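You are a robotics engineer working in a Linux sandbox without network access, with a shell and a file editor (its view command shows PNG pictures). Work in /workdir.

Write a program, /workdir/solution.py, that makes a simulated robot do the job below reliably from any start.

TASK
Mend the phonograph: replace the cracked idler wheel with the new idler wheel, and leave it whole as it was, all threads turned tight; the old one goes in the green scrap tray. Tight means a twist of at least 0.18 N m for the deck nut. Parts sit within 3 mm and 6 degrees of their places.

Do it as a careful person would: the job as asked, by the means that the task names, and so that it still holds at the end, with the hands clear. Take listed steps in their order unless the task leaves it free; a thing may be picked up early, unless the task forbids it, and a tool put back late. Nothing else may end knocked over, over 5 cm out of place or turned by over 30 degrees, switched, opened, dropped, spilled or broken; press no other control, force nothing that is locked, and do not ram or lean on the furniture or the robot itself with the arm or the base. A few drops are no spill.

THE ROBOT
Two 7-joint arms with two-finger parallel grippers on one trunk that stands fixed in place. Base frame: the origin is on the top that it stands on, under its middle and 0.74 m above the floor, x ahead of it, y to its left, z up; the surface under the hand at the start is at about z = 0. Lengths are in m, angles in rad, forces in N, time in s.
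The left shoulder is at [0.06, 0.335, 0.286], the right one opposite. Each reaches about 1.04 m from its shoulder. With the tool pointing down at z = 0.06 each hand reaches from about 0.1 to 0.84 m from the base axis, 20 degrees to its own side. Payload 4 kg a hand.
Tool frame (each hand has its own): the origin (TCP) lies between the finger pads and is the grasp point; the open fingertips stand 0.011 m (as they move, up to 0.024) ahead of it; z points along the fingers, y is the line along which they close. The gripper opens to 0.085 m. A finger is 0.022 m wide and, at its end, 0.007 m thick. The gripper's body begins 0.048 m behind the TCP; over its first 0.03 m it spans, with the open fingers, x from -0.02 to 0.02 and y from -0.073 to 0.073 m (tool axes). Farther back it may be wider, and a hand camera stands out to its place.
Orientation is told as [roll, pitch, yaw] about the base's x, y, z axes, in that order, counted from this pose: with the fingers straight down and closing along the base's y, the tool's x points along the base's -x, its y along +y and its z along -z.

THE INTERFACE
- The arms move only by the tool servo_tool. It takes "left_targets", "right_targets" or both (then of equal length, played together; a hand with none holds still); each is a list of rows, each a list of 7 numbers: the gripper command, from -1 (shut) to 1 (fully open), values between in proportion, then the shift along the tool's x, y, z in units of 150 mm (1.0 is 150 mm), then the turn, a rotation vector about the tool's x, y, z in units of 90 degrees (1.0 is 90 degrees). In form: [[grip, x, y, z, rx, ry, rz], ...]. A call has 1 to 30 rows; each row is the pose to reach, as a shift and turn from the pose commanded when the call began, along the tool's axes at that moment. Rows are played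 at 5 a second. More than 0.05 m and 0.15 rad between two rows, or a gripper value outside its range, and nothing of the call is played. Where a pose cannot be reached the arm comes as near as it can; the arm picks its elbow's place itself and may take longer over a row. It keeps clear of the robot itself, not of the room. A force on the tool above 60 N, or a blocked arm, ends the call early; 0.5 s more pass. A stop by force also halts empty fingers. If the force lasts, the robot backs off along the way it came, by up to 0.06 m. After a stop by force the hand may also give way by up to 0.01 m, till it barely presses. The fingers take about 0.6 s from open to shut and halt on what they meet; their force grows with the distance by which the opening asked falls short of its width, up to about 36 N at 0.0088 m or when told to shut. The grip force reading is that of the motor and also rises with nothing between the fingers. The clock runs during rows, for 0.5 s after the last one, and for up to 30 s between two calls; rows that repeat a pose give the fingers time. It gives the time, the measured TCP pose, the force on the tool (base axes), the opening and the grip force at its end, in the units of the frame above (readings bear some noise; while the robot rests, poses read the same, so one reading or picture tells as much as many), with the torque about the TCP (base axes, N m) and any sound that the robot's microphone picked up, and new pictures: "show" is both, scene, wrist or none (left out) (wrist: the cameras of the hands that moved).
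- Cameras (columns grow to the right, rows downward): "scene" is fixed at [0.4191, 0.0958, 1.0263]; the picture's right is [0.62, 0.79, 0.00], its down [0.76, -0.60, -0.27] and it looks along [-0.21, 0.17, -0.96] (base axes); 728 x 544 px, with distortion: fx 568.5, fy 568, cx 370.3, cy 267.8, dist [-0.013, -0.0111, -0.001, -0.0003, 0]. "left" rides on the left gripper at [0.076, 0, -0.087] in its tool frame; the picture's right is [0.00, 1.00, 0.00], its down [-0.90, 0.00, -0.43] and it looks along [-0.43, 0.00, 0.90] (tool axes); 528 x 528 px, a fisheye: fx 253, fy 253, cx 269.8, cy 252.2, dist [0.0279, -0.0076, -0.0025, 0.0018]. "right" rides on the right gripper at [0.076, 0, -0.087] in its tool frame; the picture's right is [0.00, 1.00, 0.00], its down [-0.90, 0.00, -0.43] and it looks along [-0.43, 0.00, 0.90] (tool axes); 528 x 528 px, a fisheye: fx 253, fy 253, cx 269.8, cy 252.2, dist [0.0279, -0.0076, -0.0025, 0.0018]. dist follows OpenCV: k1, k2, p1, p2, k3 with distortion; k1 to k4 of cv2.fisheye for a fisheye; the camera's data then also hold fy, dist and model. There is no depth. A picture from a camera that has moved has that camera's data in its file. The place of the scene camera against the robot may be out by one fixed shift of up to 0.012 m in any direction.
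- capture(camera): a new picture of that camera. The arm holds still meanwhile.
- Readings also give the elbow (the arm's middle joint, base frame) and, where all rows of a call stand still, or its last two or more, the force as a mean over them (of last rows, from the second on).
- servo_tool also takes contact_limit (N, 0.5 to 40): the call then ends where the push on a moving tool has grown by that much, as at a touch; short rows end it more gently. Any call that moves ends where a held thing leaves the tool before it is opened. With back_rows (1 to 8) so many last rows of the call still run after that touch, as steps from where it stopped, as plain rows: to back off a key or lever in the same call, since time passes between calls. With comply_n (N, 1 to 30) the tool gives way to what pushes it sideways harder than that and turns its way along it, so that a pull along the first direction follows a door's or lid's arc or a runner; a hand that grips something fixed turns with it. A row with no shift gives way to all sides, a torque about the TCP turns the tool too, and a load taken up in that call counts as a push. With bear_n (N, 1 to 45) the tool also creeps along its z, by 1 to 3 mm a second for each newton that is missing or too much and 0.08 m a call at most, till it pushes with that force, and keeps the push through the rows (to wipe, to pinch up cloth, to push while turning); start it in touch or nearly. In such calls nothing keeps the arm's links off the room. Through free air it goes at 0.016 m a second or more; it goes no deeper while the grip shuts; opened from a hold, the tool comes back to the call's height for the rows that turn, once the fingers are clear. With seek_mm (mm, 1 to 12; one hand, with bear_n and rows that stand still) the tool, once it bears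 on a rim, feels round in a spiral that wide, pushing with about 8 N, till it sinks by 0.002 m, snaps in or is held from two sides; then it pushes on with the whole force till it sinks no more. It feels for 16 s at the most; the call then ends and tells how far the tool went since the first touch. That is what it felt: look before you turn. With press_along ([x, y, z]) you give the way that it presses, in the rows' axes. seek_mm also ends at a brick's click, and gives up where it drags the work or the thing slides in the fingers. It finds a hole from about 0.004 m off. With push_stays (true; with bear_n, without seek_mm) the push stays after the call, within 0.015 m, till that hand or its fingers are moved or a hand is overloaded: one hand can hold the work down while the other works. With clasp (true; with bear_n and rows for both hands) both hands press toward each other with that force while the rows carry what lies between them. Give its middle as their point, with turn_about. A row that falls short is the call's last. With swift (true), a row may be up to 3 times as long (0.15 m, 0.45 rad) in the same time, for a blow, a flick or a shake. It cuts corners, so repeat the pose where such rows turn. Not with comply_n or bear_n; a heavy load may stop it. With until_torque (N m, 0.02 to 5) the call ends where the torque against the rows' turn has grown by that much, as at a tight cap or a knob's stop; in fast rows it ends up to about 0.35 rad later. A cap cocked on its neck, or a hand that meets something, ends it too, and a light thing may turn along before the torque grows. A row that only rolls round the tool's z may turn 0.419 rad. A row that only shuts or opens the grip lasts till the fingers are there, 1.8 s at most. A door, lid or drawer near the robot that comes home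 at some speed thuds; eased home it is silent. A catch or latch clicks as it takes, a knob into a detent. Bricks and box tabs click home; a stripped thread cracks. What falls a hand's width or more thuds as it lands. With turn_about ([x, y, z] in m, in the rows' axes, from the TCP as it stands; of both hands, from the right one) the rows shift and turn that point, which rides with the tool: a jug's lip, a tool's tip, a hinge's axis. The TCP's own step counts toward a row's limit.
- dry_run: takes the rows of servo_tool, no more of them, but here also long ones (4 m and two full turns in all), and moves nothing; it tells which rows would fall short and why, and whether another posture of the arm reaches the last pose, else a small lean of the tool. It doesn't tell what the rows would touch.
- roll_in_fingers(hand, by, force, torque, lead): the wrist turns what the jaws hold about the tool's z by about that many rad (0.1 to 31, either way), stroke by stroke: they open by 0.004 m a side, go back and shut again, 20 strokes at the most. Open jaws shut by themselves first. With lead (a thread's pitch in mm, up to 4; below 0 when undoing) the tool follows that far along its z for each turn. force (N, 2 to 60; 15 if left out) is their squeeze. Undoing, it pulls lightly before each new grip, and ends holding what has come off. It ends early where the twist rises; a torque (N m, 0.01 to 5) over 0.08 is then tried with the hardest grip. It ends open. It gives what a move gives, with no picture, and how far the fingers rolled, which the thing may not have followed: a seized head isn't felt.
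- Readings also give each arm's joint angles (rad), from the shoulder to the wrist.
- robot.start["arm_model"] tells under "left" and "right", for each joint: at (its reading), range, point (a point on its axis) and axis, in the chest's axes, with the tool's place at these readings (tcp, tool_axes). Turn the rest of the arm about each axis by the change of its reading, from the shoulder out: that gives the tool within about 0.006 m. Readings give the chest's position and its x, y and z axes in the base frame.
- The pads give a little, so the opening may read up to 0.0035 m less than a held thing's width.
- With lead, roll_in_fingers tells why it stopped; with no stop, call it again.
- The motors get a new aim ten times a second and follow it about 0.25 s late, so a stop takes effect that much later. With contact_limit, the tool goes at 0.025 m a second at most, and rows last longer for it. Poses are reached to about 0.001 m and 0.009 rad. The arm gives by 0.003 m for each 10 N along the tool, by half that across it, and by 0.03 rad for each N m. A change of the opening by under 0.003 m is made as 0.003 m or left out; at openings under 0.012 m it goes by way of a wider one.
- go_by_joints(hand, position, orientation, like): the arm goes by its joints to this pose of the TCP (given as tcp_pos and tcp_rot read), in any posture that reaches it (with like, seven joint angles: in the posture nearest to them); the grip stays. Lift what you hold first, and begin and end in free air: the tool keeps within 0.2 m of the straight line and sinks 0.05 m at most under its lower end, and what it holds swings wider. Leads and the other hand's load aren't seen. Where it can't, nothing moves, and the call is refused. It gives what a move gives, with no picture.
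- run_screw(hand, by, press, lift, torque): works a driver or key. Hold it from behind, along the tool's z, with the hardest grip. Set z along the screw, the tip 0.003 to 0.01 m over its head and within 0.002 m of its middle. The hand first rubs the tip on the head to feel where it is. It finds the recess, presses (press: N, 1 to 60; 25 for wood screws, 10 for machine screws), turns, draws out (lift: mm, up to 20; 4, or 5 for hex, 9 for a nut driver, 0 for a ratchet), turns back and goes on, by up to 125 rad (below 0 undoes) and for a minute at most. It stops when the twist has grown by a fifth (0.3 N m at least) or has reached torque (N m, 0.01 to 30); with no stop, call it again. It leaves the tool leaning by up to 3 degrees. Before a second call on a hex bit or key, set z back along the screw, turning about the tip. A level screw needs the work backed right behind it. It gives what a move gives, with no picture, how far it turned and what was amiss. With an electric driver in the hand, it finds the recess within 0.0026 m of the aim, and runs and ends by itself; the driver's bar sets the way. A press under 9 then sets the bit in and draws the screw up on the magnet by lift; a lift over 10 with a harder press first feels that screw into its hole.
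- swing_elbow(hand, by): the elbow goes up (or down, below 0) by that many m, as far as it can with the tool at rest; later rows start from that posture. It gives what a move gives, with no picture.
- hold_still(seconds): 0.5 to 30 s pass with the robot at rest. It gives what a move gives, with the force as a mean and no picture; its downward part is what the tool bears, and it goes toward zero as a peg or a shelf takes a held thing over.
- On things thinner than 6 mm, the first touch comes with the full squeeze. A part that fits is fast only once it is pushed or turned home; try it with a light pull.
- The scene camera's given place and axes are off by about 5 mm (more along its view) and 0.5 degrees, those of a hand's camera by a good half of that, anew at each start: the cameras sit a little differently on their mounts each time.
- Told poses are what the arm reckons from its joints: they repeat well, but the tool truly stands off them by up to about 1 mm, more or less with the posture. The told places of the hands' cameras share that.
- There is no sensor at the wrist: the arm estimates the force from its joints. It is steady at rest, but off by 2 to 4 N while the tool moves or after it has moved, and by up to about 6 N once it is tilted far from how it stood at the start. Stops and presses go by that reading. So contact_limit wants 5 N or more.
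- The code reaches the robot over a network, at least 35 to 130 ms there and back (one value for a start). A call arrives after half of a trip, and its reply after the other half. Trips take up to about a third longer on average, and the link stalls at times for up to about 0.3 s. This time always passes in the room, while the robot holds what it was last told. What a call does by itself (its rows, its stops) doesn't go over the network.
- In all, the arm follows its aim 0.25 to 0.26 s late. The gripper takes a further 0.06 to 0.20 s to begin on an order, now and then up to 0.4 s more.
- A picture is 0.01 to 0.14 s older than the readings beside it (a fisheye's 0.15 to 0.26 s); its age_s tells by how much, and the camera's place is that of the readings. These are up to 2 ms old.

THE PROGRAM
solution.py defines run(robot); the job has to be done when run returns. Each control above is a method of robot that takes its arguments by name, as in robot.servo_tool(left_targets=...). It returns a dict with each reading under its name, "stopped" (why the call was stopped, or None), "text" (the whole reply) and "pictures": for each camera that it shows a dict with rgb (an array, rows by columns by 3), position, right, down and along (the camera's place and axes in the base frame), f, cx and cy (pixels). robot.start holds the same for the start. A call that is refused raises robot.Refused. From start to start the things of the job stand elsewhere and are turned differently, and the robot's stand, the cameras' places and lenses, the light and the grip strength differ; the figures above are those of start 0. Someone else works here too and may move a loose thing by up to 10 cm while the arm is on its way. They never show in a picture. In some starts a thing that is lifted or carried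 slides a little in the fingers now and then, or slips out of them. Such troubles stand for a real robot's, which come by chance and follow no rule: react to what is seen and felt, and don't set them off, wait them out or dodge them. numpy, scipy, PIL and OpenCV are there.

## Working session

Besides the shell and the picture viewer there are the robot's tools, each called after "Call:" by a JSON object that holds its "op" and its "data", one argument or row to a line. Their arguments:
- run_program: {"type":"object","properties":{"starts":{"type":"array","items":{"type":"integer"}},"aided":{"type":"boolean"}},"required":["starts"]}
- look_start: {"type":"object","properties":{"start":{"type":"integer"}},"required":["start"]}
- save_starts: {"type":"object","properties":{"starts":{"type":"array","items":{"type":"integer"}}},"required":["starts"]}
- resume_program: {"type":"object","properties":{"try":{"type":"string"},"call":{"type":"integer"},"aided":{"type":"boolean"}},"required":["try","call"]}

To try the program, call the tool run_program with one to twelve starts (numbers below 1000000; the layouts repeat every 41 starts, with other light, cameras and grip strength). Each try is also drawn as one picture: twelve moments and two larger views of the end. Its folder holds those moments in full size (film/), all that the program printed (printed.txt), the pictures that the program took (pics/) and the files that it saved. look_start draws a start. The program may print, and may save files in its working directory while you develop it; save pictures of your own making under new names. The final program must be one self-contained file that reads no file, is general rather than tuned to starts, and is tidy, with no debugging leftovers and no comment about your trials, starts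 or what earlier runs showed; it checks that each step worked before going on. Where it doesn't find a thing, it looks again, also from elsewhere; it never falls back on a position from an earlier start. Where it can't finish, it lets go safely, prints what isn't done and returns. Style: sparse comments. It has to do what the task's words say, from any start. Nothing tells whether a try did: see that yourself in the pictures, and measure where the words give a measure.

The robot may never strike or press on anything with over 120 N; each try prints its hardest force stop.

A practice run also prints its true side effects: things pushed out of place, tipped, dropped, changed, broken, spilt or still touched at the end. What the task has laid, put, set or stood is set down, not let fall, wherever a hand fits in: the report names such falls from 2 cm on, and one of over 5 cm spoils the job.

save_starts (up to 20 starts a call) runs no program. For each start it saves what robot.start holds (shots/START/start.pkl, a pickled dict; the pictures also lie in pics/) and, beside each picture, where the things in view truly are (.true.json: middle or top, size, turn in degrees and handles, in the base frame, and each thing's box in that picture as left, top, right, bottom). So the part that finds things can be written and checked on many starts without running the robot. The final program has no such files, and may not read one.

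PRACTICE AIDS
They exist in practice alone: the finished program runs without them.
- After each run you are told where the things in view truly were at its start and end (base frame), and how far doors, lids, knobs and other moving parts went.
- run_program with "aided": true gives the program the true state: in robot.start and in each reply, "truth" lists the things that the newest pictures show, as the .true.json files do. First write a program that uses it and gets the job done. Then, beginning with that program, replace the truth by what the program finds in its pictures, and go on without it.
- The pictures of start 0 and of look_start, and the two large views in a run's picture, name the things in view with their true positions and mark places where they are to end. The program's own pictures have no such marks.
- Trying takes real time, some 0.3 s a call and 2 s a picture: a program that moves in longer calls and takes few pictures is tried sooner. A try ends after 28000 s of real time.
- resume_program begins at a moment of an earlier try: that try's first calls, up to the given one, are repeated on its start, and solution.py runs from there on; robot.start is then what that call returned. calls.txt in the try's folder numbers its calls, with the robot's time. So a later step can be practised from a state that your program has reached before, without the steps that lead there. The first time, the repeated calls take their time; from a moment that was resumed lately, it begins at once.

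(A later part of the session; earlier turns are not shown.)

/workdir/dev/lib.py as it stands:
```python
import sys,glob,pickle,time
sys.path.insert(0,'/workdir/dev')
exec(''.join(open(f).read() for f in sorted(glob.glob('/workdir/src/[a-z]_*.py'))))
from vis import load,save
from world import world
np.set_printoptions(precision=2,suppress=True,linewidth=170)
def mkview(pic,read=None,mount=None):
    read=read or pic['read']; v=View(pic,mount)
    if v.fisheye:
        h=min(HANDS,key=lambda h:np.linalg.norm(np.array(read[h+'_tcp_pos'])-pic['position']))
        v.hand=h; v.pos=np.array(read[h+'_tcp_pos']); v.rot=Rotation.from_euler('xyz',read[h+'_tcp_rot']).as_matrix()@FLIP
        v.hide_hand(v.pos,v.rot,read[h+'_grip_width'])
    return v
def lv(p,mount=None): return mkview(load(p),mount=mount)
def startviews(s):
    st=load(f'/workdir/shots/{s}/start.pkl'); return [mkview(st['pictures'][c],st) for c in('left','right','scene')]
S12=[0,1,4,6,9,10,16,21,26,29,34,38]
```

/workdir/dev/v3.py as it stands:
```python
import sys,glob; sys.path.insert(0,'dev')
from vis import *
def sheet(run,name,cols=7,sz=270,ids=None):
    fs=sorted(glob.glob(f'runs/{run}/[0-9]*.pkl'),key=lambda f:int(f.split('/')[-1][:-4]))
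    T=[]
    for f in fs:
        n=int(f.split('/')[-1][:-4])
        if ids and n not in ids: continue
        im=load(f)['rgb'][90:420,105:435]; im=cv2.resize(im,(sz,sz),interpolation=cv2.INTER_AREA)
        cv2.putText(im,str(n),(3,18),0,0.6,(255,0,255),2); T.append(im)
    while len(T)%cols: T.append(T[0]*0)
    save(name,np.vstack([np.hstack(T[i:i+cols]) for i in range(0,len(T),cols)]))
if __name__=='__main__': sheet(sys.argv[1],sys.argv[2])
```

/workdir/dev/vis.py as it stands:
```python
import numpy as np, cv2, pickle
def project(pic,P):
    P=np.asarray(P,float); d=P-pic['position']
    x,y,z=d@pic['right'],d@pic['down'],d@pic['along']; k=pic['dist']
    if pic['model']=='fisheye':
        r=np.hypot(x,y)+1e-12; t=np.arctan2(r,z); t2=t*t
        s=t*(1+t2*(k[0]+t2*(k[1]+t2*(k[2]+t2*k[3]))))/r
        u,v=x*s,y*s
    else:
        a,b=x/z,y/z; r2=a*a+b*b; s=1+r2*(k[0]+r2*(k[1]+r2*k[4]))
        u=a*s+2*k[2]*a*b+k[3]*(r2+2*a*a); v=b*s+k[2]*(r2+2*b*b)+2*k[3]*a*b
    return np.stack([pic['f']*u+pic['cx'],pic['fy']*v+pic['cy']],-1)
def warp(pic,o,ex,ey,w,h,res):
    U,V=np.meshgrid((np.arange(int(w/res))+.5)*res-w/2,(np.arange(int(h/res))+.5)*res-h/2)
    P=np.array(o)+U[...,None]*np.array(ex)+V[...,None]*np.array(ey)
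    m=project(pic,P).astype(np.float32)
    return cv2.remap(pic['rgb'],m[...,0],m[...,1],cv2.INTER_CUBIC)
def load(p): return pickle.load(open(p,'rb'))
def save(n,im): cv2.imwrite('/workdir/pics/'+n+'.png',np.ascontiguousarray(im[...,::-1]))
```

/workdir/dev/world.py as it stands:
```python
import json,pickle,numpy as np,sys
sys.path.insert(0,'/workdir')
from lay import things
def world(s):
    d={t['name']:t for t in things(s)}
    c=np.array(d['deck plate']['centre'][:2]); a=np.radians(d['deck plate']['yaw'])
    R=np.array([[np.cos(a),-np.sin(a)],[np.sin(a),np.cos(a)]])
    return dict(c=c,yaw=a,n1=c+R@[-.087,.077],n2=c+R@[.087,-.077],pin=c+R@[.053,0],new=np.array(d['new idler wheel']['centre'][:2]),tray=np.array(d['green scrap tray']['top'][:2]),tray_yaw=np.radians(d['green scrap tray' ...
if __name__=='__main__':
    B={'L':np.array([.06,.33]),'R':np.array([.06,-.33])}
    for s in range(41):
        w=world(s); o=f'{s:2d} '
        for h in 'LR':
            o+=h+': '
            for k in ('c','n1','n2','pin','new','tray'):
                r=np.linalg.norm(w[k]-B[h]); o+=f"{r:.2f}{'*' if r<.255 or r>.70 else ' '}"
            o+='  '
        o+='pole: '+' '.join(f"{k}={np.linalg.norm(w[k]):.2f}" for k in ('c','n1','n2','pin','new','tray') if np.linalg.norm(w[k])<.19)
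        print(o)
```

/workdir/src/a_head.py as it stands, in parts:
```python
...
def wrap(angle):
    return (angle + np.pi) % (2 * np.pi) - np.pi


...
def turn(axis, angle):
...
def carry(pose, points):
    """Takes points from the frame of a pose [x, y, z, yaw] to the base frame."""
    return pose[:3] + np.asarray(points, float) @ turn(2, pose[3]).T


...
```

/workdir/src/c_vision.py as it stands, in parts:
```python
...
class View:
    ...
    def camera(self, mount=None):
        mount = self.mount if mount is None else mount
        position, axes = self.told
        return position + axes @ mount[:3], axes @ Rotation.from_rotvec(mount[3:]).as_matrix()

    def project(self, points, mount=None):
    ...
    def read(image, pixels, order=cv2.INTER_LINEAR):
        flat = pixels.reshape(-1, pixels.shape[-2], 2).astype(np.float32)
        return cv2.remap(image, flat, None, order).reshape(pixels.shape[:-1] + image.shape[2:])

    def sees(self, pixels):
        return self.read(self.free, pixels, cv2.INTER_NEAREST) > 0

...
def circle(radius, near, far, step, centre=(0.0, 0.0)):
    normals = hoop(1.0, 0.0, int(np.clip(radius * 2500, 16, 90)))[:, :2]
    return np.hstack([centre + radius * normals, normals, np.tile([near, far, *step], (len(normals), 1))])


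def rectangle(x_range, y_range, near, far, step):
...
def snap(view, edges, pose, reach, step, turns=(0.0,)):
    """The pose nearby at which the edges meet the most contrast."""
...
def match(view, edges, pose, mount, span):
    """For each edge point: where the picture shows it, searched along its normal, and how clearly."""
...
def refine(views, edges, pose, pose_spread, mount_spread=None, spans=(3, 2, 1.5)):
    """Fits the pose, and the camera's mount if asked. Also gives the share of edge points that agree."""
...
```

View /workdir/pics/a.png

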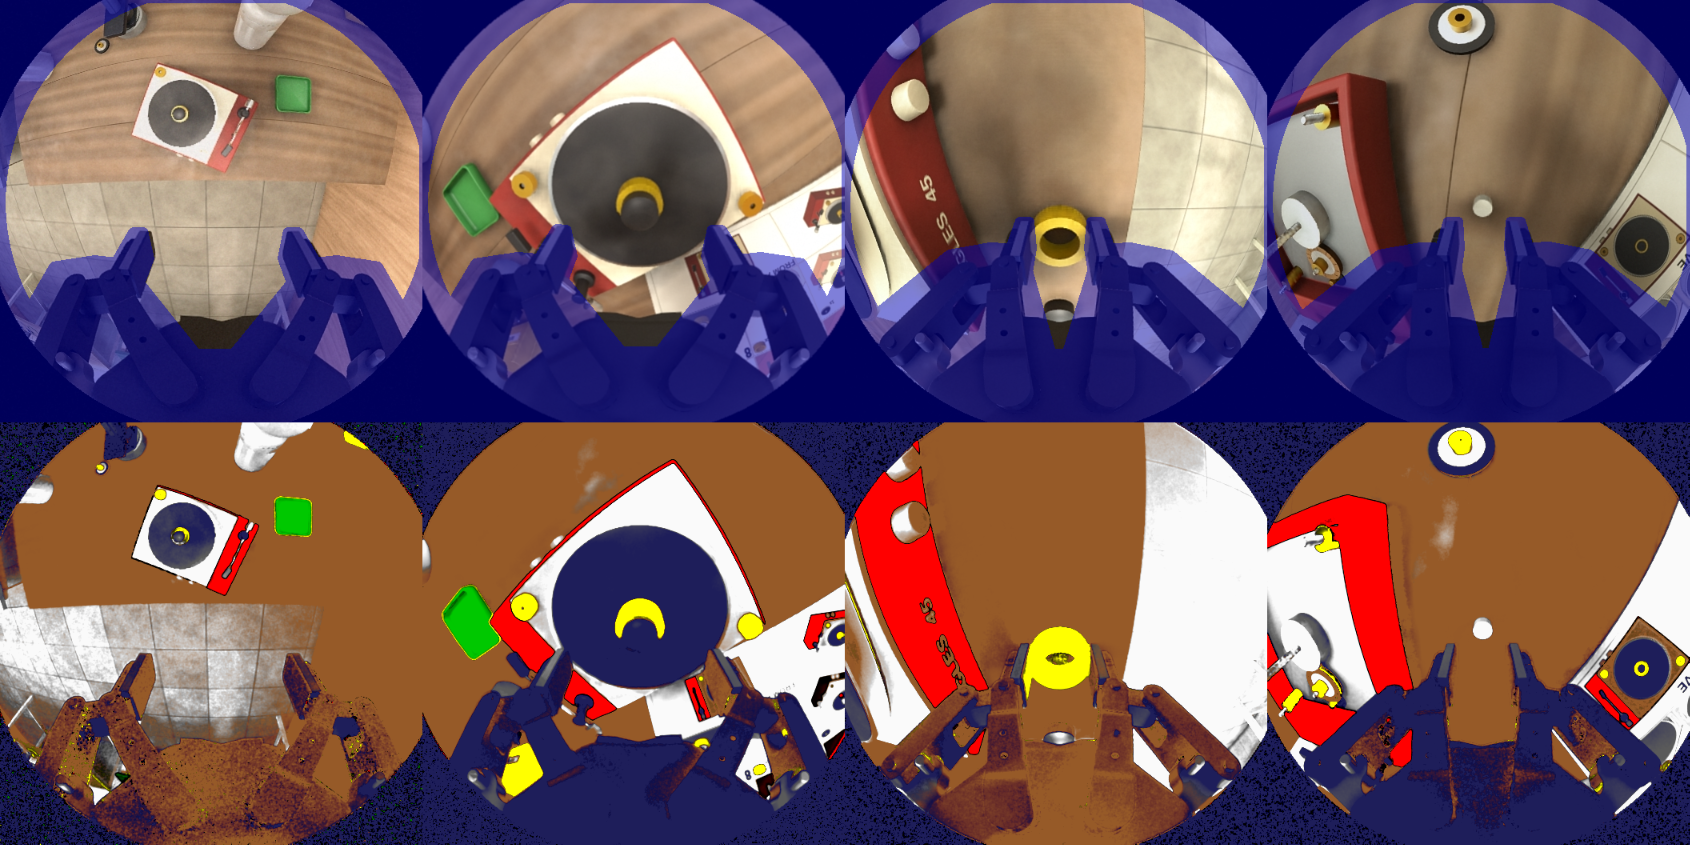

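```bash
cd /workdir && cat > dev/t2.py <<'E'
exec(open('dev/lib.py').read())
G=dict(deck=rectangle((-.105,.105),(-.095,.095),.055,.059,LIGHTER),mat=circle(.081,.078,.078,DARKER),ring=circle(.019,.078,NOWHERE,YELLOWER),
 n1=circle(.0128,.059,.074,YELLOWER,STUDS[0]),n2=circle(.0128,.059,.074,YELLOWER,STUDS[1]),b1=circle(.003,.074,.074,DARKER,STUDS[0]),b2=circle(.003,.074,.074,DARKER,STUDS[1]))
E=np.vstack([G[k] for k in ('deck','mat','ring','n1','n2')])
MS=np.r_[[.003]*3,[.006]*3]
T=[];M={}
for s in S12:
    w=world(s); 
    try: V=[lv(f'runs/015_start{s}/c{i}.pkl') for i in range(5)]
    except FileNotFoundError: continue
    V.append(lv(f'runs/015_start{s}/survey_{V[0].hand}.pkl')); t=time.time()
    p=np.r_[w['c']+.004,0,w['yaw']+.02]
    p=snap(V[0],E,p,.015,.0015,np.radians(np.arange(-4,5)))
    p,m,sup=refine(V,E,p,[.01,.01,0,.05],MS,(10,7,4,2,1.5))
    for v in V: v.mount=m
    M[s]=m
    o=f"{s} {V[0].hand} pos {(p[:2]-w['c'])*1e3} {np.degrees(wrap(p[3]-w['yaw'])):.2f} mount {m[:3]*1e3} {np.degrees(m[3:])} sup {sup:.2f} t{time.time()-t:.1f}\n    "
    for k,e in G.items():
        r=[]
        for v in V[1:5]:
            pts,n,f,c=match(v,e,p,m,1.5)
            if len(pts): r+=list(np.sum((f-v.project(carry(p,pts)))*n,1)[c>.5])
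        o+=f"{k} {np.mean(r):+.2f}±{np.std(r):.2f} "
    o+='\n    '
    for v in V:
        q,_,su=refine([v],E,p,[.01,.01,.01,.05]); o+=f"{np.r_[(q-p)[:3]*1e3,np.degrees(q[3]-p[3])].round(1)} "
    print(o)
    if s in(9,16):
        v=V[2]; im=cv2.resize(v.rgb.astype(np.uint8),None,fx=2,fy=2,interpolation=cv2.INTER_CUBIC)
        pts,n,f,c=match(v,np.vstack(list(G.values())),p,m,1.5)
        for u in v.project(carry(p,pts)): cv2.circle(im,tuple((u*2+.5).round().astype(int)),1,(0,255,0),-1)
        T.append(im[60:760,100:950])
save('a',np.hstack(T)); pickle.dump(M,open('dev/mounts.pkl','wb'))
E
python3 dev/t2.py 2>&1 | grep -v Warn
```

```text
0 right pos [-1.01  1.1 ] 0.32 mount [-1.07 -1.45  2.86] [-0.02  0.15  0.26] sup 0.89 t0.3
    deck +0.23±0.38 mat -0.29±0.37 ring +0.03±0.16 n1 -1.29±0.77 n2 -0.82±0.75 b1 +0.20±0.53 b2 +0.31±0.41 
    [-0.2 -0.4  0.  -0.1] [ 0.1  0.1 -0.3 -0. ] [ 0.   0.1  0.1 -0.1] [ 0.  -0.   0.1  0.1] [-0.1 -0.1  0.   0. ] [ 0.  -2.7  3.3  0.1] 
1 right pos [-1.58 -1.86] -1.09 mount [-2.76  2.85 -0.17] [-0.11 -0.13  0.54] sup 0.88 t0.3
    deck +0.18±0.34 mat -0.17±0.40 ring -0.02±0.26 n1 -1.04±0.85 n2 -0.79±0.87 b1 -0.07±0.74 b2 +0.30±0.49 
    [-0.3  0.3 -0.   0. ] [ 0.1 -0.1 -0.3 -0. ] [-0.   0.1  0.3 -0.1] [ 0.1 -0.  -0.  -0. ] [-0.2 -0.  -0.   0. ] [-0.1  0.1 -0.3  0.1] 
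4 right pos [-0.75 -0.67] 0.02 mount [ 3.87 -3.76  3.97] [-0.14  0.29 -0.42] sup 0.84 t0.3
    deck +0.17±0.32 mat -0.09±0.68 ring +0.03±0.13 n1 -1.06±0.69 n2 -0.89±0.91 b1 +0.29±0.44 b2 -0.04±0.60 
    [ 0.2 -0.1  0.6 -0.1] [ 0.   0.1  0.2 -0. ] [-0.1  0.1  0.   0. ] [-0. -0. -0.  0.] [-0.   0.  -0.4  0. ] [-0.  -0.1 -0.1 -0. ] 
6 left pos [ 0.17 -0.35] 0.22 mount [ 0.09 -1.22 -0.17] [-0.21 -0.3   0.02] sup 0.88 t0.3
    deck +0.20±0.42 mat -0.13±0.44 ring -0.01±0.28 n1 -0.88±0.77 n2 -0.96±0.93 b1 +0.15±0.47 b2 -0.12±0.91 
    [-0.5 -0.5  0.6  0.1] [0.1 0.3 0.1 0. ] [ 0.1 -0.1 -0.1 -0.1] [ 0.1 -0.1  0.  -0. ] [-0.2  0.2  0.2  0. ] [ 0.1 -0.  -0.6  0.1] 
9 right pos [-0.69 -1.12] -0.67 mount [ 0.57  2.76 -1.89] [-0.43 -0.21  0.05] sup 0.85 t0.3
    deck +0.14±0.40 mat -0.20±0.64 ring +0.10±0.34 n1 -1.11±0.66 n2 -0.97±0.84 b1 +0.20±0.61 b2 -0.10±0.79 
    [ 0.   0.2  1.1 -0.1] [-0.  -0.  -0.  -0.1] [0.  0.1 0.3 0.1] [ 0.4  0.  -0.9 -0. ] [-0.2 -0.1  0.1  0. ] [ 0.1  0.3 -0.9  0. ] 
10 right pos [1.1  1.28] 0.00 mount [ 1.14  0.15 -0.69] [ 0.25 -0.1  -0.03] sup 0.87 t0.3
    deck +0.20±0.34 mat -0.40±0.44 ring +0.02±0.22 n1 -1.01±0.80 n2 -1.03±0.91 b1 -0.05±0.64 b2 +0.16±0.47 
    [-0.1  0.3  0.9  0. ] [ 0.  -0.1 -0.2 -0.1] [-0.1 -0.  -0.2  0. ] [ 0.1 -0.1  0.1 -0.1] [ 0.   0.   0.3 -0. ] [ 0.3 -2.3  3.5  0.1] 
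16 left pos [ 0.37 -0.16] 0.06 mount [ 2.19 -0.4   1.99] [-0.02  0.16 -0.27] sup 0.80 t0.3
    deck +0.22±0.60 mat -0.36±0.60 ring +0.03±0.51 n1 -1.04±0.81 n2 -1.00±0.92 b1 +0.44±0.53 b2 +0.12±0.80 
    [-0.   0.   0.4  0. ] [-0.   0.4  0.   0. ] [ 0.6 -0.7 -0.2 -0.2] [-0.1  0.1 -0.3 -0.1] [-0.4 -0.1  0.  -0. ] [-0.1 -0.2 -0.3  0.1] 
21 left pos [-0.16  0.05] -0.09 mount [-0.51 -2.75  4.09] [-0.22 -0.12  0.03] sup 0.84 t0.3
    deck +0.22±0.31 mat -0.26±0.52 ring -0.00±0.24 n1 -1.11±0.82 n2 -0.93±0.78 b1 +0.02±0.73 b2 +0.30±0.66 
    [-0.2 -0.1  0.2  0. ] [-0.   0.1 -0.2 -0. ] [ 0.2  0.  -0.1 -0. ] [ 0.2  0.1 -0.1 -0. ] [-0.3 -0.2  0.4 -0. ] [ 0.1 -2.  -1.8  0.3] 
26 left pos [ 0.47 -0.03] -0.28 mount [ 0.13  0.61 -3.69] [-0.16  0.44 -0.2 ] sup 0.87 t0.3
    deck +0.16±0.33 mat -0.17±0.47 ring -0.08±0.28 n1 -0.90±0.87 n2 -0.85±0.86 b1 -0.09±0.41 b2 +0.12±0.74 
    [-0.1 -0.6  0.4  0.1] [-0.2  0.1  0.1  0.1] [ 0.2  0.1  0.1 -0.1] [-0.1 -0.2  0.  -0.1] [ 0.1  0.  -0.2  0.1] [-0.1 -0.3 -1.7  0.2] 
29 right pos [ 1.11 -1.28] -0.44 mount [-0.97 -0.33 -0.77] [0.17 0.03 0.04] sup 0.79 t0.3
    deck +0.12±0.57 mat -0.44±0.52 ring +0.14±0.35 n1 -1.05±0.55 n2 -1.08±0.84 b1 +0.04±0.92 b2 -0.22±0.50 
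    [-0.4 -0.2  1.5  0.1] [-0.   0.2  0.1  0. ] [-0.1 -0.3 -0.4  0.1] [ 0.  -0.5 -1.2 -0.1] [ 0.2  0.3 -0.  -0. ] [ 0.   0.9 -0.4  0. ] 
34 right pos [1.62 2.13] 0.47 mount [-2.22  0.9  -2.25] [-0.02 -0.14 -0.08] sup 0.84 t0.3
    deck +0.18±0.49 mat -0.17±0.42 ring +0.04±0.30 n1 -0.95±0.83 n2 -1.10±0.84 b1 +0.36±0.26 b2 -0.07±0.56 
    [-0.   0.1  0.4 -0.1] [-0.1  0.1 -0.4 -0. ] [ 0.1 -0.3 -0.3  0. ] [-0.   0.1  0.3  0. ] [0.3 0.1 0.1 0. ] [-0.1 -1.9  1.8  0. ] 
38 left pos [-0.25  0.77] 0.42 mount [-0.46 -2.41 -5.25] [-0.42  0.27  0.05] sup 0.88 t0.3
    deck +0.14±0.34 mat -0.20±0.54 ring +0.11±0.16 n1 -1.16±0.81 n2 -0.79±0.84 b1 -0.01±0.60 b2 +0.18±0.81 
    [-0.2  0.1  0.7  0. ] [-0.  -0.1  0.4  0. ] [0. 0. 0. 0.] [-0.  -0.1 -0.2 -0.1] [ 0.   0.1 -0.4  0. ] [-0.9 -0.6 -1.9  0.3] 
```

```bash
cd /workdir && cat > dev/t3.py <<'E'
exec(open('dev/lib.py').read())
P=dict(dx=.105,dy=.095,dn=.055,df=.059,mr=.081,mn=.076,mf=.078,rr=.019,rn=.078,nr=.012,nn=.059,nf=.074,br=.003,bz=.074,sx=.087,sy=.077)
def groups(P):
    st=np.array([[-P['sx'],P['sy']],[P['sx'],-P['sy']]])
    return dict(deck=rectangle((-P['dx'],P['dx']),(-P['dy'],P['dy']),P['dn'],P['df'],LIGHTER),mat=circle(.081,P['mn'],P['mf'],DARKER)*np.r_[[P['mr']/.081]*2,[1]*7],ring=circle(.019,P['rn'],NOWHERE,YELLOWER)*np.r_[[P['rr']/.019]*2,[1]*7],
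      nut=np.vstack([circle(.012,P['nn'],P['nf'],YELLOWER)*np.r_[[P['nr']/.012]*2,[1]*7]+np.r_[c,[0]*7] for c in st]),bore=np.vstack([circle(P['br'],P['bz'],P['bz'],DARKER,c) for c in st]))
MS=np.r_[[.003]*3,[.006]*3]
D=[]
for s in S12:
    w=world(s); V=[lv(f'runs/015_start{s}/c{i}.pkl') for i in range(5)]
    E=np.vstack(list(groups(P).values())[:4]); p=np.r_[w['c'],0,w['yaw']]
    p,m,sup=refine(V,E,p,[.01,.01,0,.05],MS,(10,7,4,2,1.5)); D.append([V,p,m])
free=['dx','dy','dn','mr','mn','mf','rr','rn','nr','nn','nf','br','bz','sx','sy']
for it in range(4):
    A=[];B=[];G=groups(P);R={k:[] for k in G}
    for d in D:
        V,p,m=d
        for v in V: v.mount=m
        E=np.vstack(list(G.values())[:4]); p,m,sup=refine(V,E,p,[.01,.01,0,.05],MS*3,(2,1.5)); d[1:]=p,m
        for v in V[1:]:
            v.mount=m; q,_,_=refine([v],E,p,[.001,.001,.001,.002],None,(1.5,))
            for k,e in G.items():
                pts,n,f,c=match(v,e,q,m,2)
                if not len(pts): continue
                r=np.sum((f-v.project(carry(q,pts)))*n,1); R[k]+=list(r[c>.5])
                eye=(v.camera()[0]-q[:3])@turn(2,q[3]); near=np.sum(e[:,2:4]*(eye[:2]-e[:,:2]),1)>0
                idx=[np.argmin(np.linalg.norm(e[:,:2]-x[:2],axis=1)) for x in pts]
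                J=[]
                for name in free:
                    e2=groups({**P,name:P[name]+1e-5})[k][idx]; p2=np.c_[e2[:,:2],np.where(near[idx],e2[:,4],e2[:,5])]
                    J.append(np.sum((v.project(carry(q,p2))-v.project(carry(q,pts)))*n,1)/1e-5)
                w=c/np.sqrt(1+(r/.6)**2); A.append(np.array(J).T*w[:,None]); B.append(r*w)
    x=np.linalg.lstsq(np.vstack(A),np.concatenate(B),rcond=None)[0]
    for k,dv in zip(free,x): P[k]+=dv
    print({k:round(v*1e3,2) for k,v in P.items()},{k:f'{np.mean(r):.2f}±{np.std(r):.2f}/{np.median(np.abs(r)):.2f}' for k,r in R.items()})
E
python3 dev/t3.py 2>&1 | sed 's/np.float64//g'
```

```text
{'dx': (105.08), 'dy': (95.09), 'dn': (55.0), 'df': 59.0, 'mr': (80.76), 'mn': (-10.78), 'mf': (78.0), 'rr': (18.94), 'rn': (77.53), 'nr': (12.19), 'nn': (62.56), 'nf': (74.13), 'br': (3.07), 'bz': (73.81), 'sx': (86.97), 'sy': (77.01)} {'deck': '0.15±0.43/0.15', 'mat': '-0.26±0.49/0.38', 'ring': '0.07±0.23/0.13', 'nut': '-0.41±1.03/0.65', 'bore': '-0.01±0.79/0.32'}
{'dx': (105.09), 'dy': (95.1), 'dn': (55.0), 'df': 59.0, 'mr': (80.72), 'mn': (21.54), 'mf': (77.95), 'rr': (18.92), 'rn': (77.5), 'nr': (12.24), 'nn': (63.26), 'nf': (74.23), 'br': (3.14), 'bz': (73.76), 'sx': (86.95), 'sy': (77.0)} {'deck': '0.07±0.44/0.12', 'mat': '-0.00±0.46/0.16', 'ring': '-0.02±0.20/0.11', 'nut': '-0.06±0.45/0.31', 'bore': '-0.01±0.66/0.25'}
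{'dx': (105.09), 'dy': (95.1), 'dn': (55.0), 'df': 59.0, 'mr': (80.71), 'mn': (1.0), 'mf': (77.96), 'rr': (18.92), 'rn': (77.56), 'nr': (12.24), 'nn': (63.48), 'nf': (74.33), 'br': (3.17), 'bz': (73.77), 'sx': (86.92), 'sy': (76.98)} {'deck': '0.06±0.44/0.12', 'mat': '0.06±0.46/0.14', 'ring': '-0.03±0.20/0.11', 'nut': '-0.02±0.40/0.23', 'bore': '-0.08±0.64/0.22'}
{'dx': (105.09), 'dy': (95.1), 'dn': (55.0), 'df': 59.0, 'mr': (80.69), 'mn': (3.52), 'mf': (77.99), 'rr': (18.92), 'rn': (77.6), 'nr': (12.24), 'nn': (63.56), 'nf': (74.4), 'br': (3.19), 'bz': (73.8), 'sx': (86.91), 'sy': (76.97)} {'deck': '0.05±0.44/0.12', 'mat': '0.07±0.45/0.14', 'ring': '-0.03±0.21/0.11', 'nut': '-0.02±0.40/0.22', 'bore': '-0.11±0.63/0.22'}
```

```bash
cd /workdir && cat > dev/t4.py <<'E'
exec(open('dev/lib.py').read())
E=np.vstack([rectangle((-.105,.105),(-.095,.095),.055,.059,LIGHTER),circle(.0808,.077,.078,DARKER),circle(.019,.078,NOWHERE,YELLOWER)]+[circle(.0122,.0635,.074,YELLOWER,c) for c in STUDS])
w=world(3); V=[lv(f'runs/005_start3/{i}.pkl') for i in range(1,8)]; V=[v for v in V if v.fisheye]
print([(v.hand,v.pos) for v in V])
V=[v for v in V if v.hand=='left']
p,m,sup=refine(V,E,np.r_[w['c'],0,w['yaw']],[.01,.01,0,.05],np.r_[[.003]*3,[.006]*3],(10,7,4,2,1.5)); print((p[:2]-w['c'])*1e3,m*1e3,sup)
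pickle.dump((p,m),open('dev/m3.pkl','wb'))
T=[]
for run,n,name in [('006',4,'spindle cap'),('006',8,'adaptor'),('006',12,'platter'),('010',2,'deck plate'),('010',9,'keeper'),('010',17,'new idler'),('010',4,'keeper'),('010',10,'cracked'),('010',16,'case'),('006',5,'adaptor')]:
    d=load(f'runs/{run}_start3/{n}.pkl'); v=mkview(d,mount=m); t=[t for t in d['truth'] if name in t['name']][0]
    print(run,n,t['name'],t['centre'],t['size'],t['yaw'],v.pos)
    c=np.array(t['centre']) if name!='case' else carry(p,[*PIN,.03]); u=v.project(c); 
    im=cv2.warpAffine(v.rgb.astype(np.uint8),np.array([[3.5,0,190-3.5*u[0]],[0,3.5,190-3.5*u[1]]]),(380,380),flags=cv2.INTER_CUBIC); T.append(im)
save('a',np.vstack([np.hstack(T[:5]),np.hstack(T[5:])]))
E
python3 dev/t4.py; python3 dev/v3.py 009_start3 m0
```

```text
[('left', array([0.42, 0.16, 0.16])), ('left', array([0.42, 0.16, 0.16])), ('left', array([0.42, 0.16, 0.16])), ('left', array([0.42, 0.16, 0.11])), ('left', array([0.42, 0.16, 0.11])), ('left', array([0.42, 0.16, 0.16]))]
[-0.24  0.4 ] [ 0.93  0.33 -2.99 -4.88  2.35  5.8 ] 0.7557666214382632
006 4 spindle cap [0.55, 0.33, 0.008] [0.029, 0.029, 0.015] -170.0 [0.55 0.33 0.07]
006 8 singles adaptor ring [0.46, 0.331, 0.008] [0.038, 0.038, 0.016] -170.0 [0.46 0.33 0.07]
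006 12 turntable platter [0.68, 0.25, 0.017] [0.17, 0.17, 0.034] -170.0 [0.68 0.25 0.08]
010 2 deck plate [0.737, 0.104, 0.018] [0.21, 0.19, 0.018] -171.0 [0.75 0.07 0.05]
010 9 idler keeper cap [0.451, -0.01, 0.005] [0.016, 0.016, 0.01] -170.0 [ 0.45 -0.01  0.07]
010 17 new idler wheel [0.591, 0.03, 0.009] [0.048, 0.048, 0.018] 20.0 [0.59 0.03 0.06]
010 4 idler keeper cap [0.365, 0.151, 0.049] [0.016, 0.016, 0.01] -170.0 [0.36 0.15 0.1 ]
010 10 cracked idler wheel [0.365, 0.151, 0.034] [0.048, 0.048, 0.018] -170.0 [0.36 0.15 0.08]
010 16 phonograph case [0.392, 0.161, 0.053] [0.27, 0.21, 0.105] -170.0 [0.36 0.15 0.13]
006 5 singles adaptor ring [0.417, 0.161, 0.086] [0.038, 0.038, 0.016] -170.0 [0.42 0.16 0.13]
```

View /workdir/pics/a.png

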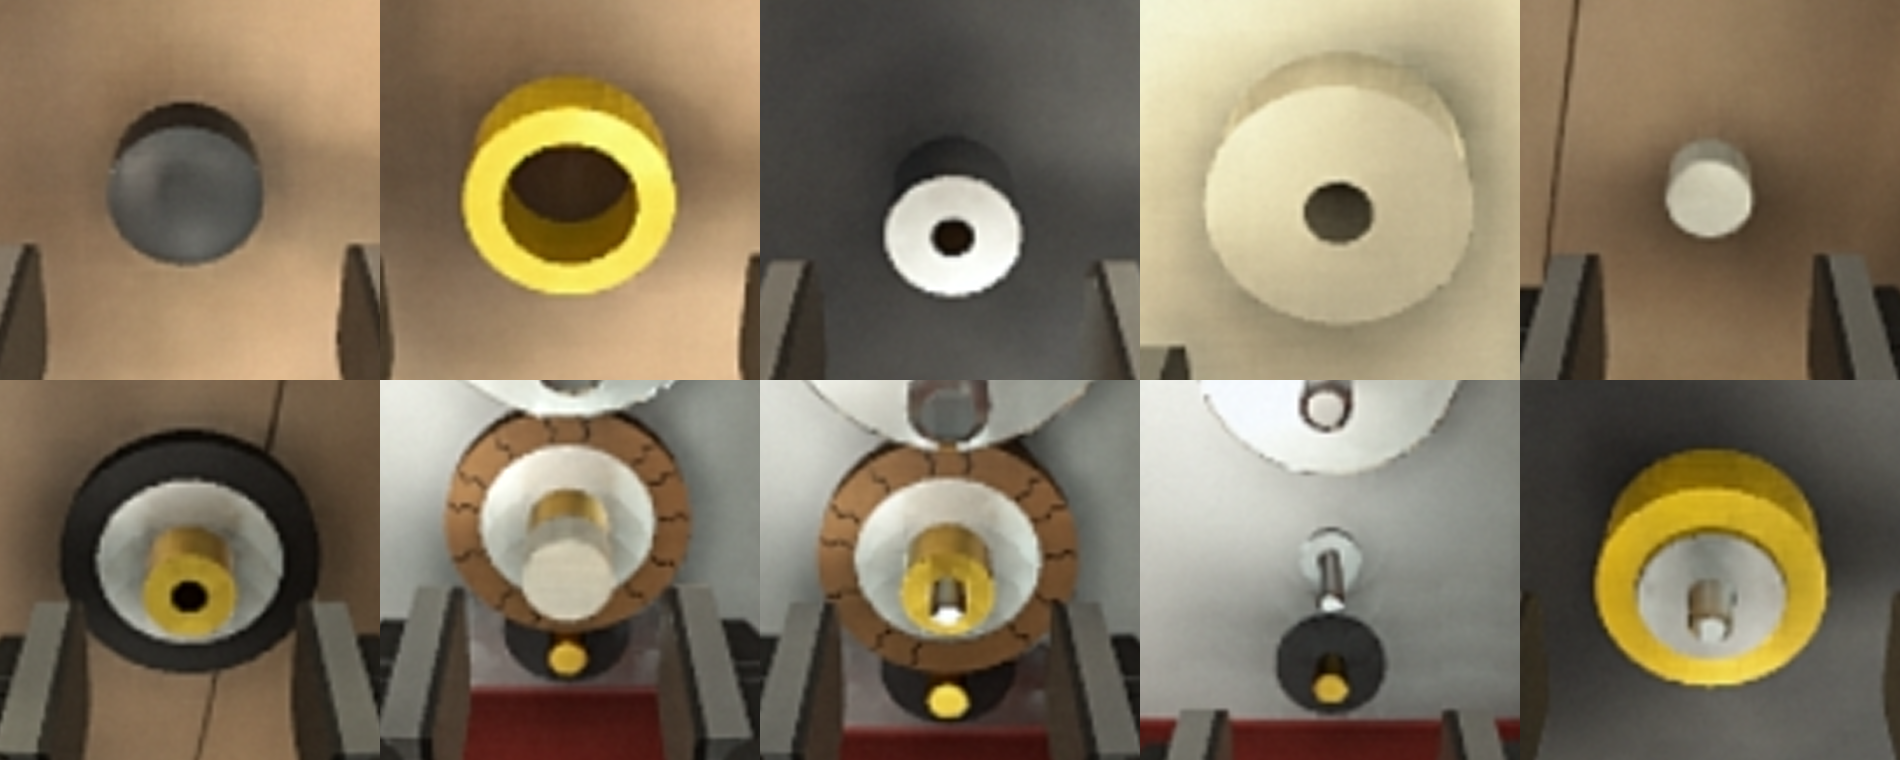

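```bash
cd /workdir && cat > dev/reg.py <<'E'
def regress(name,P,groups,free,D,spread,its=4):
    for it in range(its):
        G=groups(P); R={k:[] for k in G}; H=np.eye(len(free))/.002**2; g=np.zeros(len(free)); sups=[]
        for d in D:
            v,q=d; q,_,su=refine([v],np.vstack(list(G.values())),q,spread,None,(4,2,1.5)); d[1]=q; sups.append(round(su,2)); A=[];B=[]
            for k,e in G.items():
                pts,n,f,c=match(v,e,q,None,3 if it<2 else 1.5)
                if not len(pts): continue
                u0=v.project(carry(q,pts)); r=np.sum((f-u0)*n,1); R[k]+=list(r[c>.5])
                eye=(v.camera()[0]-q[:3])@turn(2,q[3]); near=np.sum(e[:,2:4]*(eye[:2]-e[:,:2]),1)>0
                idx=[np.argmin(np.linalg.norm(e[:,:2]-x[:2],axis=1)) for x in pts]; J=[]
                for nm in free:
                    e2=groups({**P,nm:P[nm]+1e-6})[k]
                    if len(e2)!=len(e): J.append(0*r); continue
                    e2=e2[idx]; p2=np.c_[e2[:,:2],np.where(near[idx],e2[:,4],e2[:,5])]
                    J.append(np.sum((v.project(carry(q,p2))-u0)*n,1)/1e-6)
                for j in range(4):
                    if spread[j]: J.append(np.sum((v.project(carry(q+np.eye(4)[j]*1e-6,pts))-u0)*n,1)/1e-6)
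                w=c/np.sqrt(1+(r/.7)**2); A.append(np.array(J).T*w[:,None]); B.append(r*w)
            A=np.vstack(A);B=np.concatenate(B); a,b=A[:,:len(free)],A[:,len(free):]
            a=a-b@np.linalg.lstsq(b,a,rcond=None)[0]; H+=a.T@a; g+=a.T@B
        for k,dv in zip(free,np.linalg.solve(H,g)): P[k]+=dv
    print(name,{k:round(float(v)*1e3,2) for k,v in P.items()},{k:f'{np.median(np.abs(r)):.2f}({len(r)})' for k,r in R.items() if len(r)},sups)
E
cat > dev/t5.py <<'E'
exec(open('dev/lib.py').read()); exec(open('dev/reg.py').read())
p,m=pickle.load(open('dev/m3.pkl','rb'))
def data(name,maxd=.2,table=True):
    D=[]
    for f in sorted(glob.glob('runs/0[01]*_start3/[0-9]*.pkl')):
        d=load(f)
        if d['model']!='fisheye': continue
        for t in d['truth'] or []:
            if name in t['name'] and 'centre' in t and t['tilt']==0:
                q=np.array([*t['centre'][:2],t['centre'][2]-t['size'][2]/2,np.radians(t['yaw'])])
                if table and abs(q[2])>.002: continue
                if table: q[2]=0
                if np.linalg.norm(q[:3]-d['position'])>maxd: continue
                v=mkview(d,mount=m)
                if v.hand=='left' and v.sees(v.project(q[None,:3]))[0]: D.append([v,q])
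    return D[:14]
S=[.003,.003,0,0]
regress('cap',dict(r=.0145,n=0,f=.013),lambda P:dict(a=circle(P['r'],P['n'],P['f'],GREYER)),['r','f'],data('spindle cap',.3),S)
regress('ring',dict(r=.019,n=0,b=.0125,bz=.016),lambda P:dict(a=circle(P['r'],P['n'],.016,YELLOWER),b=circle(P['b'],P['bz'],P['bz'],DARKER)),['r','n','b','bz'],data('adaptor',.3),S)
regress('platter',dict(r=.0808,z=.016,h=.012,b=.0038),lambda P:dict(a=circle(P['r'],P['z'],P['z'],DARKER),h=circle(P['h'],.034,.034,LIGHTER),b=circle(P['b'],.034,.034,DARKER)),['r','z','h','b'],data('platter',.3),S)
regress('deck',dict(b=.0045,z=.018),lambda P:dict(a=rectangle((-.105,.105),(-.095,.095),0,.004,LIGHTER),b=circle(P['b'],P['z'],P['z'],DARKER)),['b','z'],data('deck plate',.3),[.003,.003,0,.03])
regress('keeper',dict(r=.008,n=0),lambda P:dict(a=circle(P['r'],P['n'],.01,PALER)),['r','n'],data('keeper',.25),S)
regress('nut',dict(r=.0122,n=.0045,f=.015,b=.0032),lambda P:dict(a=circle(P['r'],P['n'],P['f'],YELLOWER),b=circle(P['b'],.015,.015,DARKER)),['r','n','f','b'],data('deck nut',.25),S)
regress('wheel',dict(r=.024,n=0,f=.008,d=.017,dz=.008,h=.008,hn=.007,b=.0032),lambda P:dict(a=circle(P['r'],P['n'],P['f'],GREYER),d=circle(P['d'],P['dz'],P['dz'],LIGHTER),h=circle(P['h'],P['hn'],.018,YELLOWER),b=circle(P['b'],.018,.018,DARKER)),['r','n','f','d','dz','h','hn','b'],data('new idler',.25),S)
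D=[[lv(f'runs/010_start3/{i}.pkl',m),p.copy()] for i in(3,4,5,6,10,11,12,16,20)]
for d in D: d[1]=snap(d[0],rectangle((-.1,.095),(-.09,.09),.055,.006,LIGHTER),d[1],.004,.001)
regress('open',dict(x0=-.1,x1=.095,y=.09,n=.055,f=.006,X0=-.11,X1=.16,Y=.1,dr=.028,dz=.035),lambda P:dict(a=rectangle((P['x0'],P['x1']),(-P['y'],P['y']),P['n'],P['f'],LIGHTER),o=rectangle((P['X0'],P['X1']),(-P['Y'],P['Y']),0,.055,np.array([.3,-.8,-.5])),d=circle(P['dr'],P['dz'],P['dz'],LIGHTER)),['x0','x1','y','f','X1','Y','dr','dz'],D,[.003,.003,0,.02],6)
print([((d[1]-p)*1e3).round(1) for d in D])
T=[]
for i in(0,1,7): v=D[i][0]; T.append(v.rgb.astype(np.uint8))
save('a',np.hstack(T))
E
python3 dev/t5.py
```

```text
cap {'r': 14.36, 'n': 0.0, 'f': 12.13} {'a': '0.08(269)'} [1.0, 1.0, 0.91, 1.0, 0.64, 1.0, 1.0, 1.0, 0.53, 1.0, 1.0]
ring {'r': 18.91, 'n': 0.39, 'b': 12.29, 'bz': 15.65} {'a': '0.14(425)', 'b': '0.11(358)'} [0.62, 1.0, 1.0, 0.75, 0.68, 1.0, 0.73, 0.55, 0.66, 0.99, 0.97, 0.96, 0.82, 1.0]
platter {'r': 80.87, 'z': 15.69, 'h': 12.16, 'b': 3.76} {'a': '0.22(579)', 'h': '0.14(225)', 'b': '0.16(145)'} [0.99, 0.63, 1.0, 1.0, 0.83, 0.98, 1.0, 1.0, 1.0, 1.0, 1.0]
deck {'b': 4.6, 'z': 17.04} {'a': '0.19(211)', 'b': '0.18(32)'} [0.95, 1.0]
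keeper {'r': 7.79, 'n': -0.32} {'a': '0.13(213)'} [1.0, 0.89, 1.0, 0.89, 1.0, 1.0, 0.95, 0.89, 1.0, 1.0, 0.68, 1.0]
nut {'r': 12.47, 'n': 5.32, 'f': 15.21, 'b': 3.11} {'a': '0.17(365)', 'b': '0.11(214)'} [0.64, 0.94, 0.66, 0.96, 0.83, 0.91, 0.9, 1.0, 1.0, 1.0, 1.0, 0.98, 1.0, 0.98]
wheel {'r': 23.83, 'n': -0.15, 'f': 7.0, 'd': 16.82, 'dz': 6.69, 'h': 7.72, 'hn': 6.64, 'b': 3.16} {'a': '0.10(329)', 'd': '0.12(241)', 'h': '0.13(105)', 'b': '0.10(96)'} [0.98, 0.95, 0.93, 1.0, 0.94, 0.91, 1.0]
open {'x0': -101.84, 'x1': 93.89, 'y': 89.19, 'n': 55.0, 'f': 6.71, 'X0': -110.0, 'X1': 158.33, 'Y': 98.74, 'dr': 27.19, 'dz': 39.09} {'a': '0.31(647)', 'o': '0.60(466)', 'd': '0.36(307)'} [0.61, 0.37, 0.44, 0.54, 0.37, 0.41, 0.62, 0.62, 0.37]
[array([-0.1, -0.9,  0. , -3. ]), array([ 2.4,  6.4,  0. , -2. ]), array([ 3.4,  8.4,  0. , -1.2]), array([-0.3, -1.5,  0. , -4.7]), array([ 3.1,  7.2,  0. , -2.4]), array([ 3.8,  9.2,  0. , -4.7]), array([-0.4, -1.6,  0. ,  0.4]), array([ 0.3, -0.3,  0. , -6.4]), array([ 2.3,  6.8,  0. , -3. ])]
```

View /workdir/pics/a.png

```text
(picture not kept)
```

```bash
cd /workdir && ls src && cat > dev/t5.py <<'E'
exec(open('dev/lib.py').read()); exec(open('dev/reg.py').read())
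p,m=pickle.load(open('dev/m3.pkl','rb'))
ids=(3,4,5,6,10,11,12,16,20)
def prof(v,A,B,z):
    s=np.linspace(0,1,400); P=np.c_[np.outer(1-s,A)+np.outer(s,B),0*s+z]; u=v.project(carry(p,P)); g=v.read(v.rgb,u)@LIGHTER
    d=abs(np.gradient(ndimage.gaussian_filter1d(g,3)))*v.sees(u); return round(float(P[np.argmax(d),:2]@abs(np.sign(np.subtract(B,A))))*1e3,1) if d.max()>.5 else None
for i in ids:
    v=lv(f'runs/010_start3/{i}.pkl',m); eye=(v.camera()[0]-p[:3])@turn(2,p[3])
    print(i,(eye*1e3).round(),[prof(v,A,B,.006) for A,B in [((-.13,-.03),(-.07,-.03)),((.07,.04),(.12,.04)),((-.03,-.125),(-.03,-.07)),((-.03,.07),(-.03,.125))]])
E
python3 dev/t5.py
```

```text
a_head.py
b_arm.py
c_vision.py
d_things.py
3 [ -3. -79. 172.] [-104.0, 84.3, -88.2, 109.7]
4 [-24.   0. 185.] [-105.2, None, -95.2, 98.4]
5 [-24.   1. 161.] [-106.5, None, -97.2, 100.2]
6 [-23.   1. 242.] [-103.1, 107.6, -93.3, 95.9]
10 [-24.   1. 174.] [-106.2, None, -96.1, 99.2]
11 [-24.   1. 148.] [-106.8, 73.0, -98.0, 100.7]
12 [-24.   1. 241.] [-102.9, 105.5, -93.3, 96.7]
16 [-25.   3. 219.] [-105.2, 95.2, -95.4, 96.5]
20 [-25.   2. 181.] [-105.2, 103.6, -95.9, 98.5]
```

```bash
cd /workdir && cat > dev/t5.py <<'E'
exec(open('dev/lib.py').read()); exec(open('dev/reg.py').read())
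p,m=pickle.load(open('dev/m3.pkl','rb'))
D=[[lv(f'runs/010_start3/{i}.pkl',m),p.copy()] for i in(3,4,5,6,10,11,12,16,20)]
RED=np.array([.5,-.8,-.3])
G=lambda P:dict(a=rectangle((P['x0'],P['x1']),(-P['y'],P['y']),P['n'],P['f'],LIGHTER),o=rectangle((P['X0'],P['X1']),(-P['Y'],P['Y']),0,P['Z'],RED),d=circle(P['dr'],P['dz'],P['dz'],LIGHTER))
P=dict(x0=-.0985,x1=.095,y=.089,n=.055,f=.02,X0=-.11,X1=.16,Y=.1,Z=.055,dr=.028,dz=.035)
regress('open',P,G,['x0','x1','y','n','f','X1','Y','Z','dr','dz'],D,[.003,.003,0,.02],6)
print([((d[1]-p)*1e3).round(1) for d in D])
# tonearm head
for n,z,px in (('c2',.075,[(757,943),(810,950),(793,1048),(740,1040)]),('c1',.055,[(855,905),(903,915),(880,1022),(828,1015)])):
    w=world(16); q=np.r_[w['c'],0,w['yaw']]; v=lv(f'runs/015_start16/{n}.pkl',pickle.load(open('dev/mounts.pkl','rb'))[16]); eye=(v.lens['position']-q[:3])@turn(2,q[3])
    pts=np.array([[.05+(a-500)*.000333,-(b-875)*.000333,z] for a,b in px])
    for h in (.085,.092,.1): print(n,h,((eye+(pts-eye)*(eye[2]-h)/(eye[2]-z))[:,:2]*1e3).round().tolist())
E
python3 dev/t5.py
```

```text
open {'x0': -98.46, 'x1': 98.87, 'y': 88.85, 'n': 55.0, 'f': 21.53, 'X0': -110.0, 'X1': 161.34, 'Y': 100.06, 'Z': 52.63, 'dr': 27.4, 'dz': 38.79} {'a': '0.24(1003)', 'o': '0.25(570)', 'd': '0.37(566)'} [0.64, 0.92, 0.91, 0.86, 0.92, 0.93, 0.93, 0.94, 0.93]
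[array([-0.2, -1.5,  0. , -1.8]), array([ 0. , -1.5,  0. , -1.7]), array([ 0.1, -1.3,  0. ,  0.1]), array([-0.9, -1.4,  0. , -2.2]), array([ 0.3, -1.4,  0. ,  0.2]), array([ 0.3, -1.1,  0. , -2.7]), array([-0.4, -1.6,  0. , -1.3]), array([ 0.5, -0.3,  0. , -7.5]), array([-0.1, -1.4,  0. , -1.2])]
c2 0.085 [[132.0, -21.0], [148.0, -23.0], [143.0, -54.0], [127.0, -51.0]]
c2 0.092 [[129.0, -20.0], [145.0, -22.0], [140.0, -51.0], [124.0, -49.0]]
c2 0.1 [[126.0, -19.0], [141.0, -21.0], [137.0, -48.0], [122.0, -46.0]]
c1 0.085 [[140.0, -21.0], [154.0, -24.0], [147.0, -53.0], [133.0, -51.0]]
c1 0.092 [[134.0, -23.0], [147.0, -26.0], [140.0, -54.0], [127.0, -52.0]]
c1 0.1 [[126.0, -26.0], [138.0, -29.0], [133.0, -56.0], [120.0, -54.0]]
```

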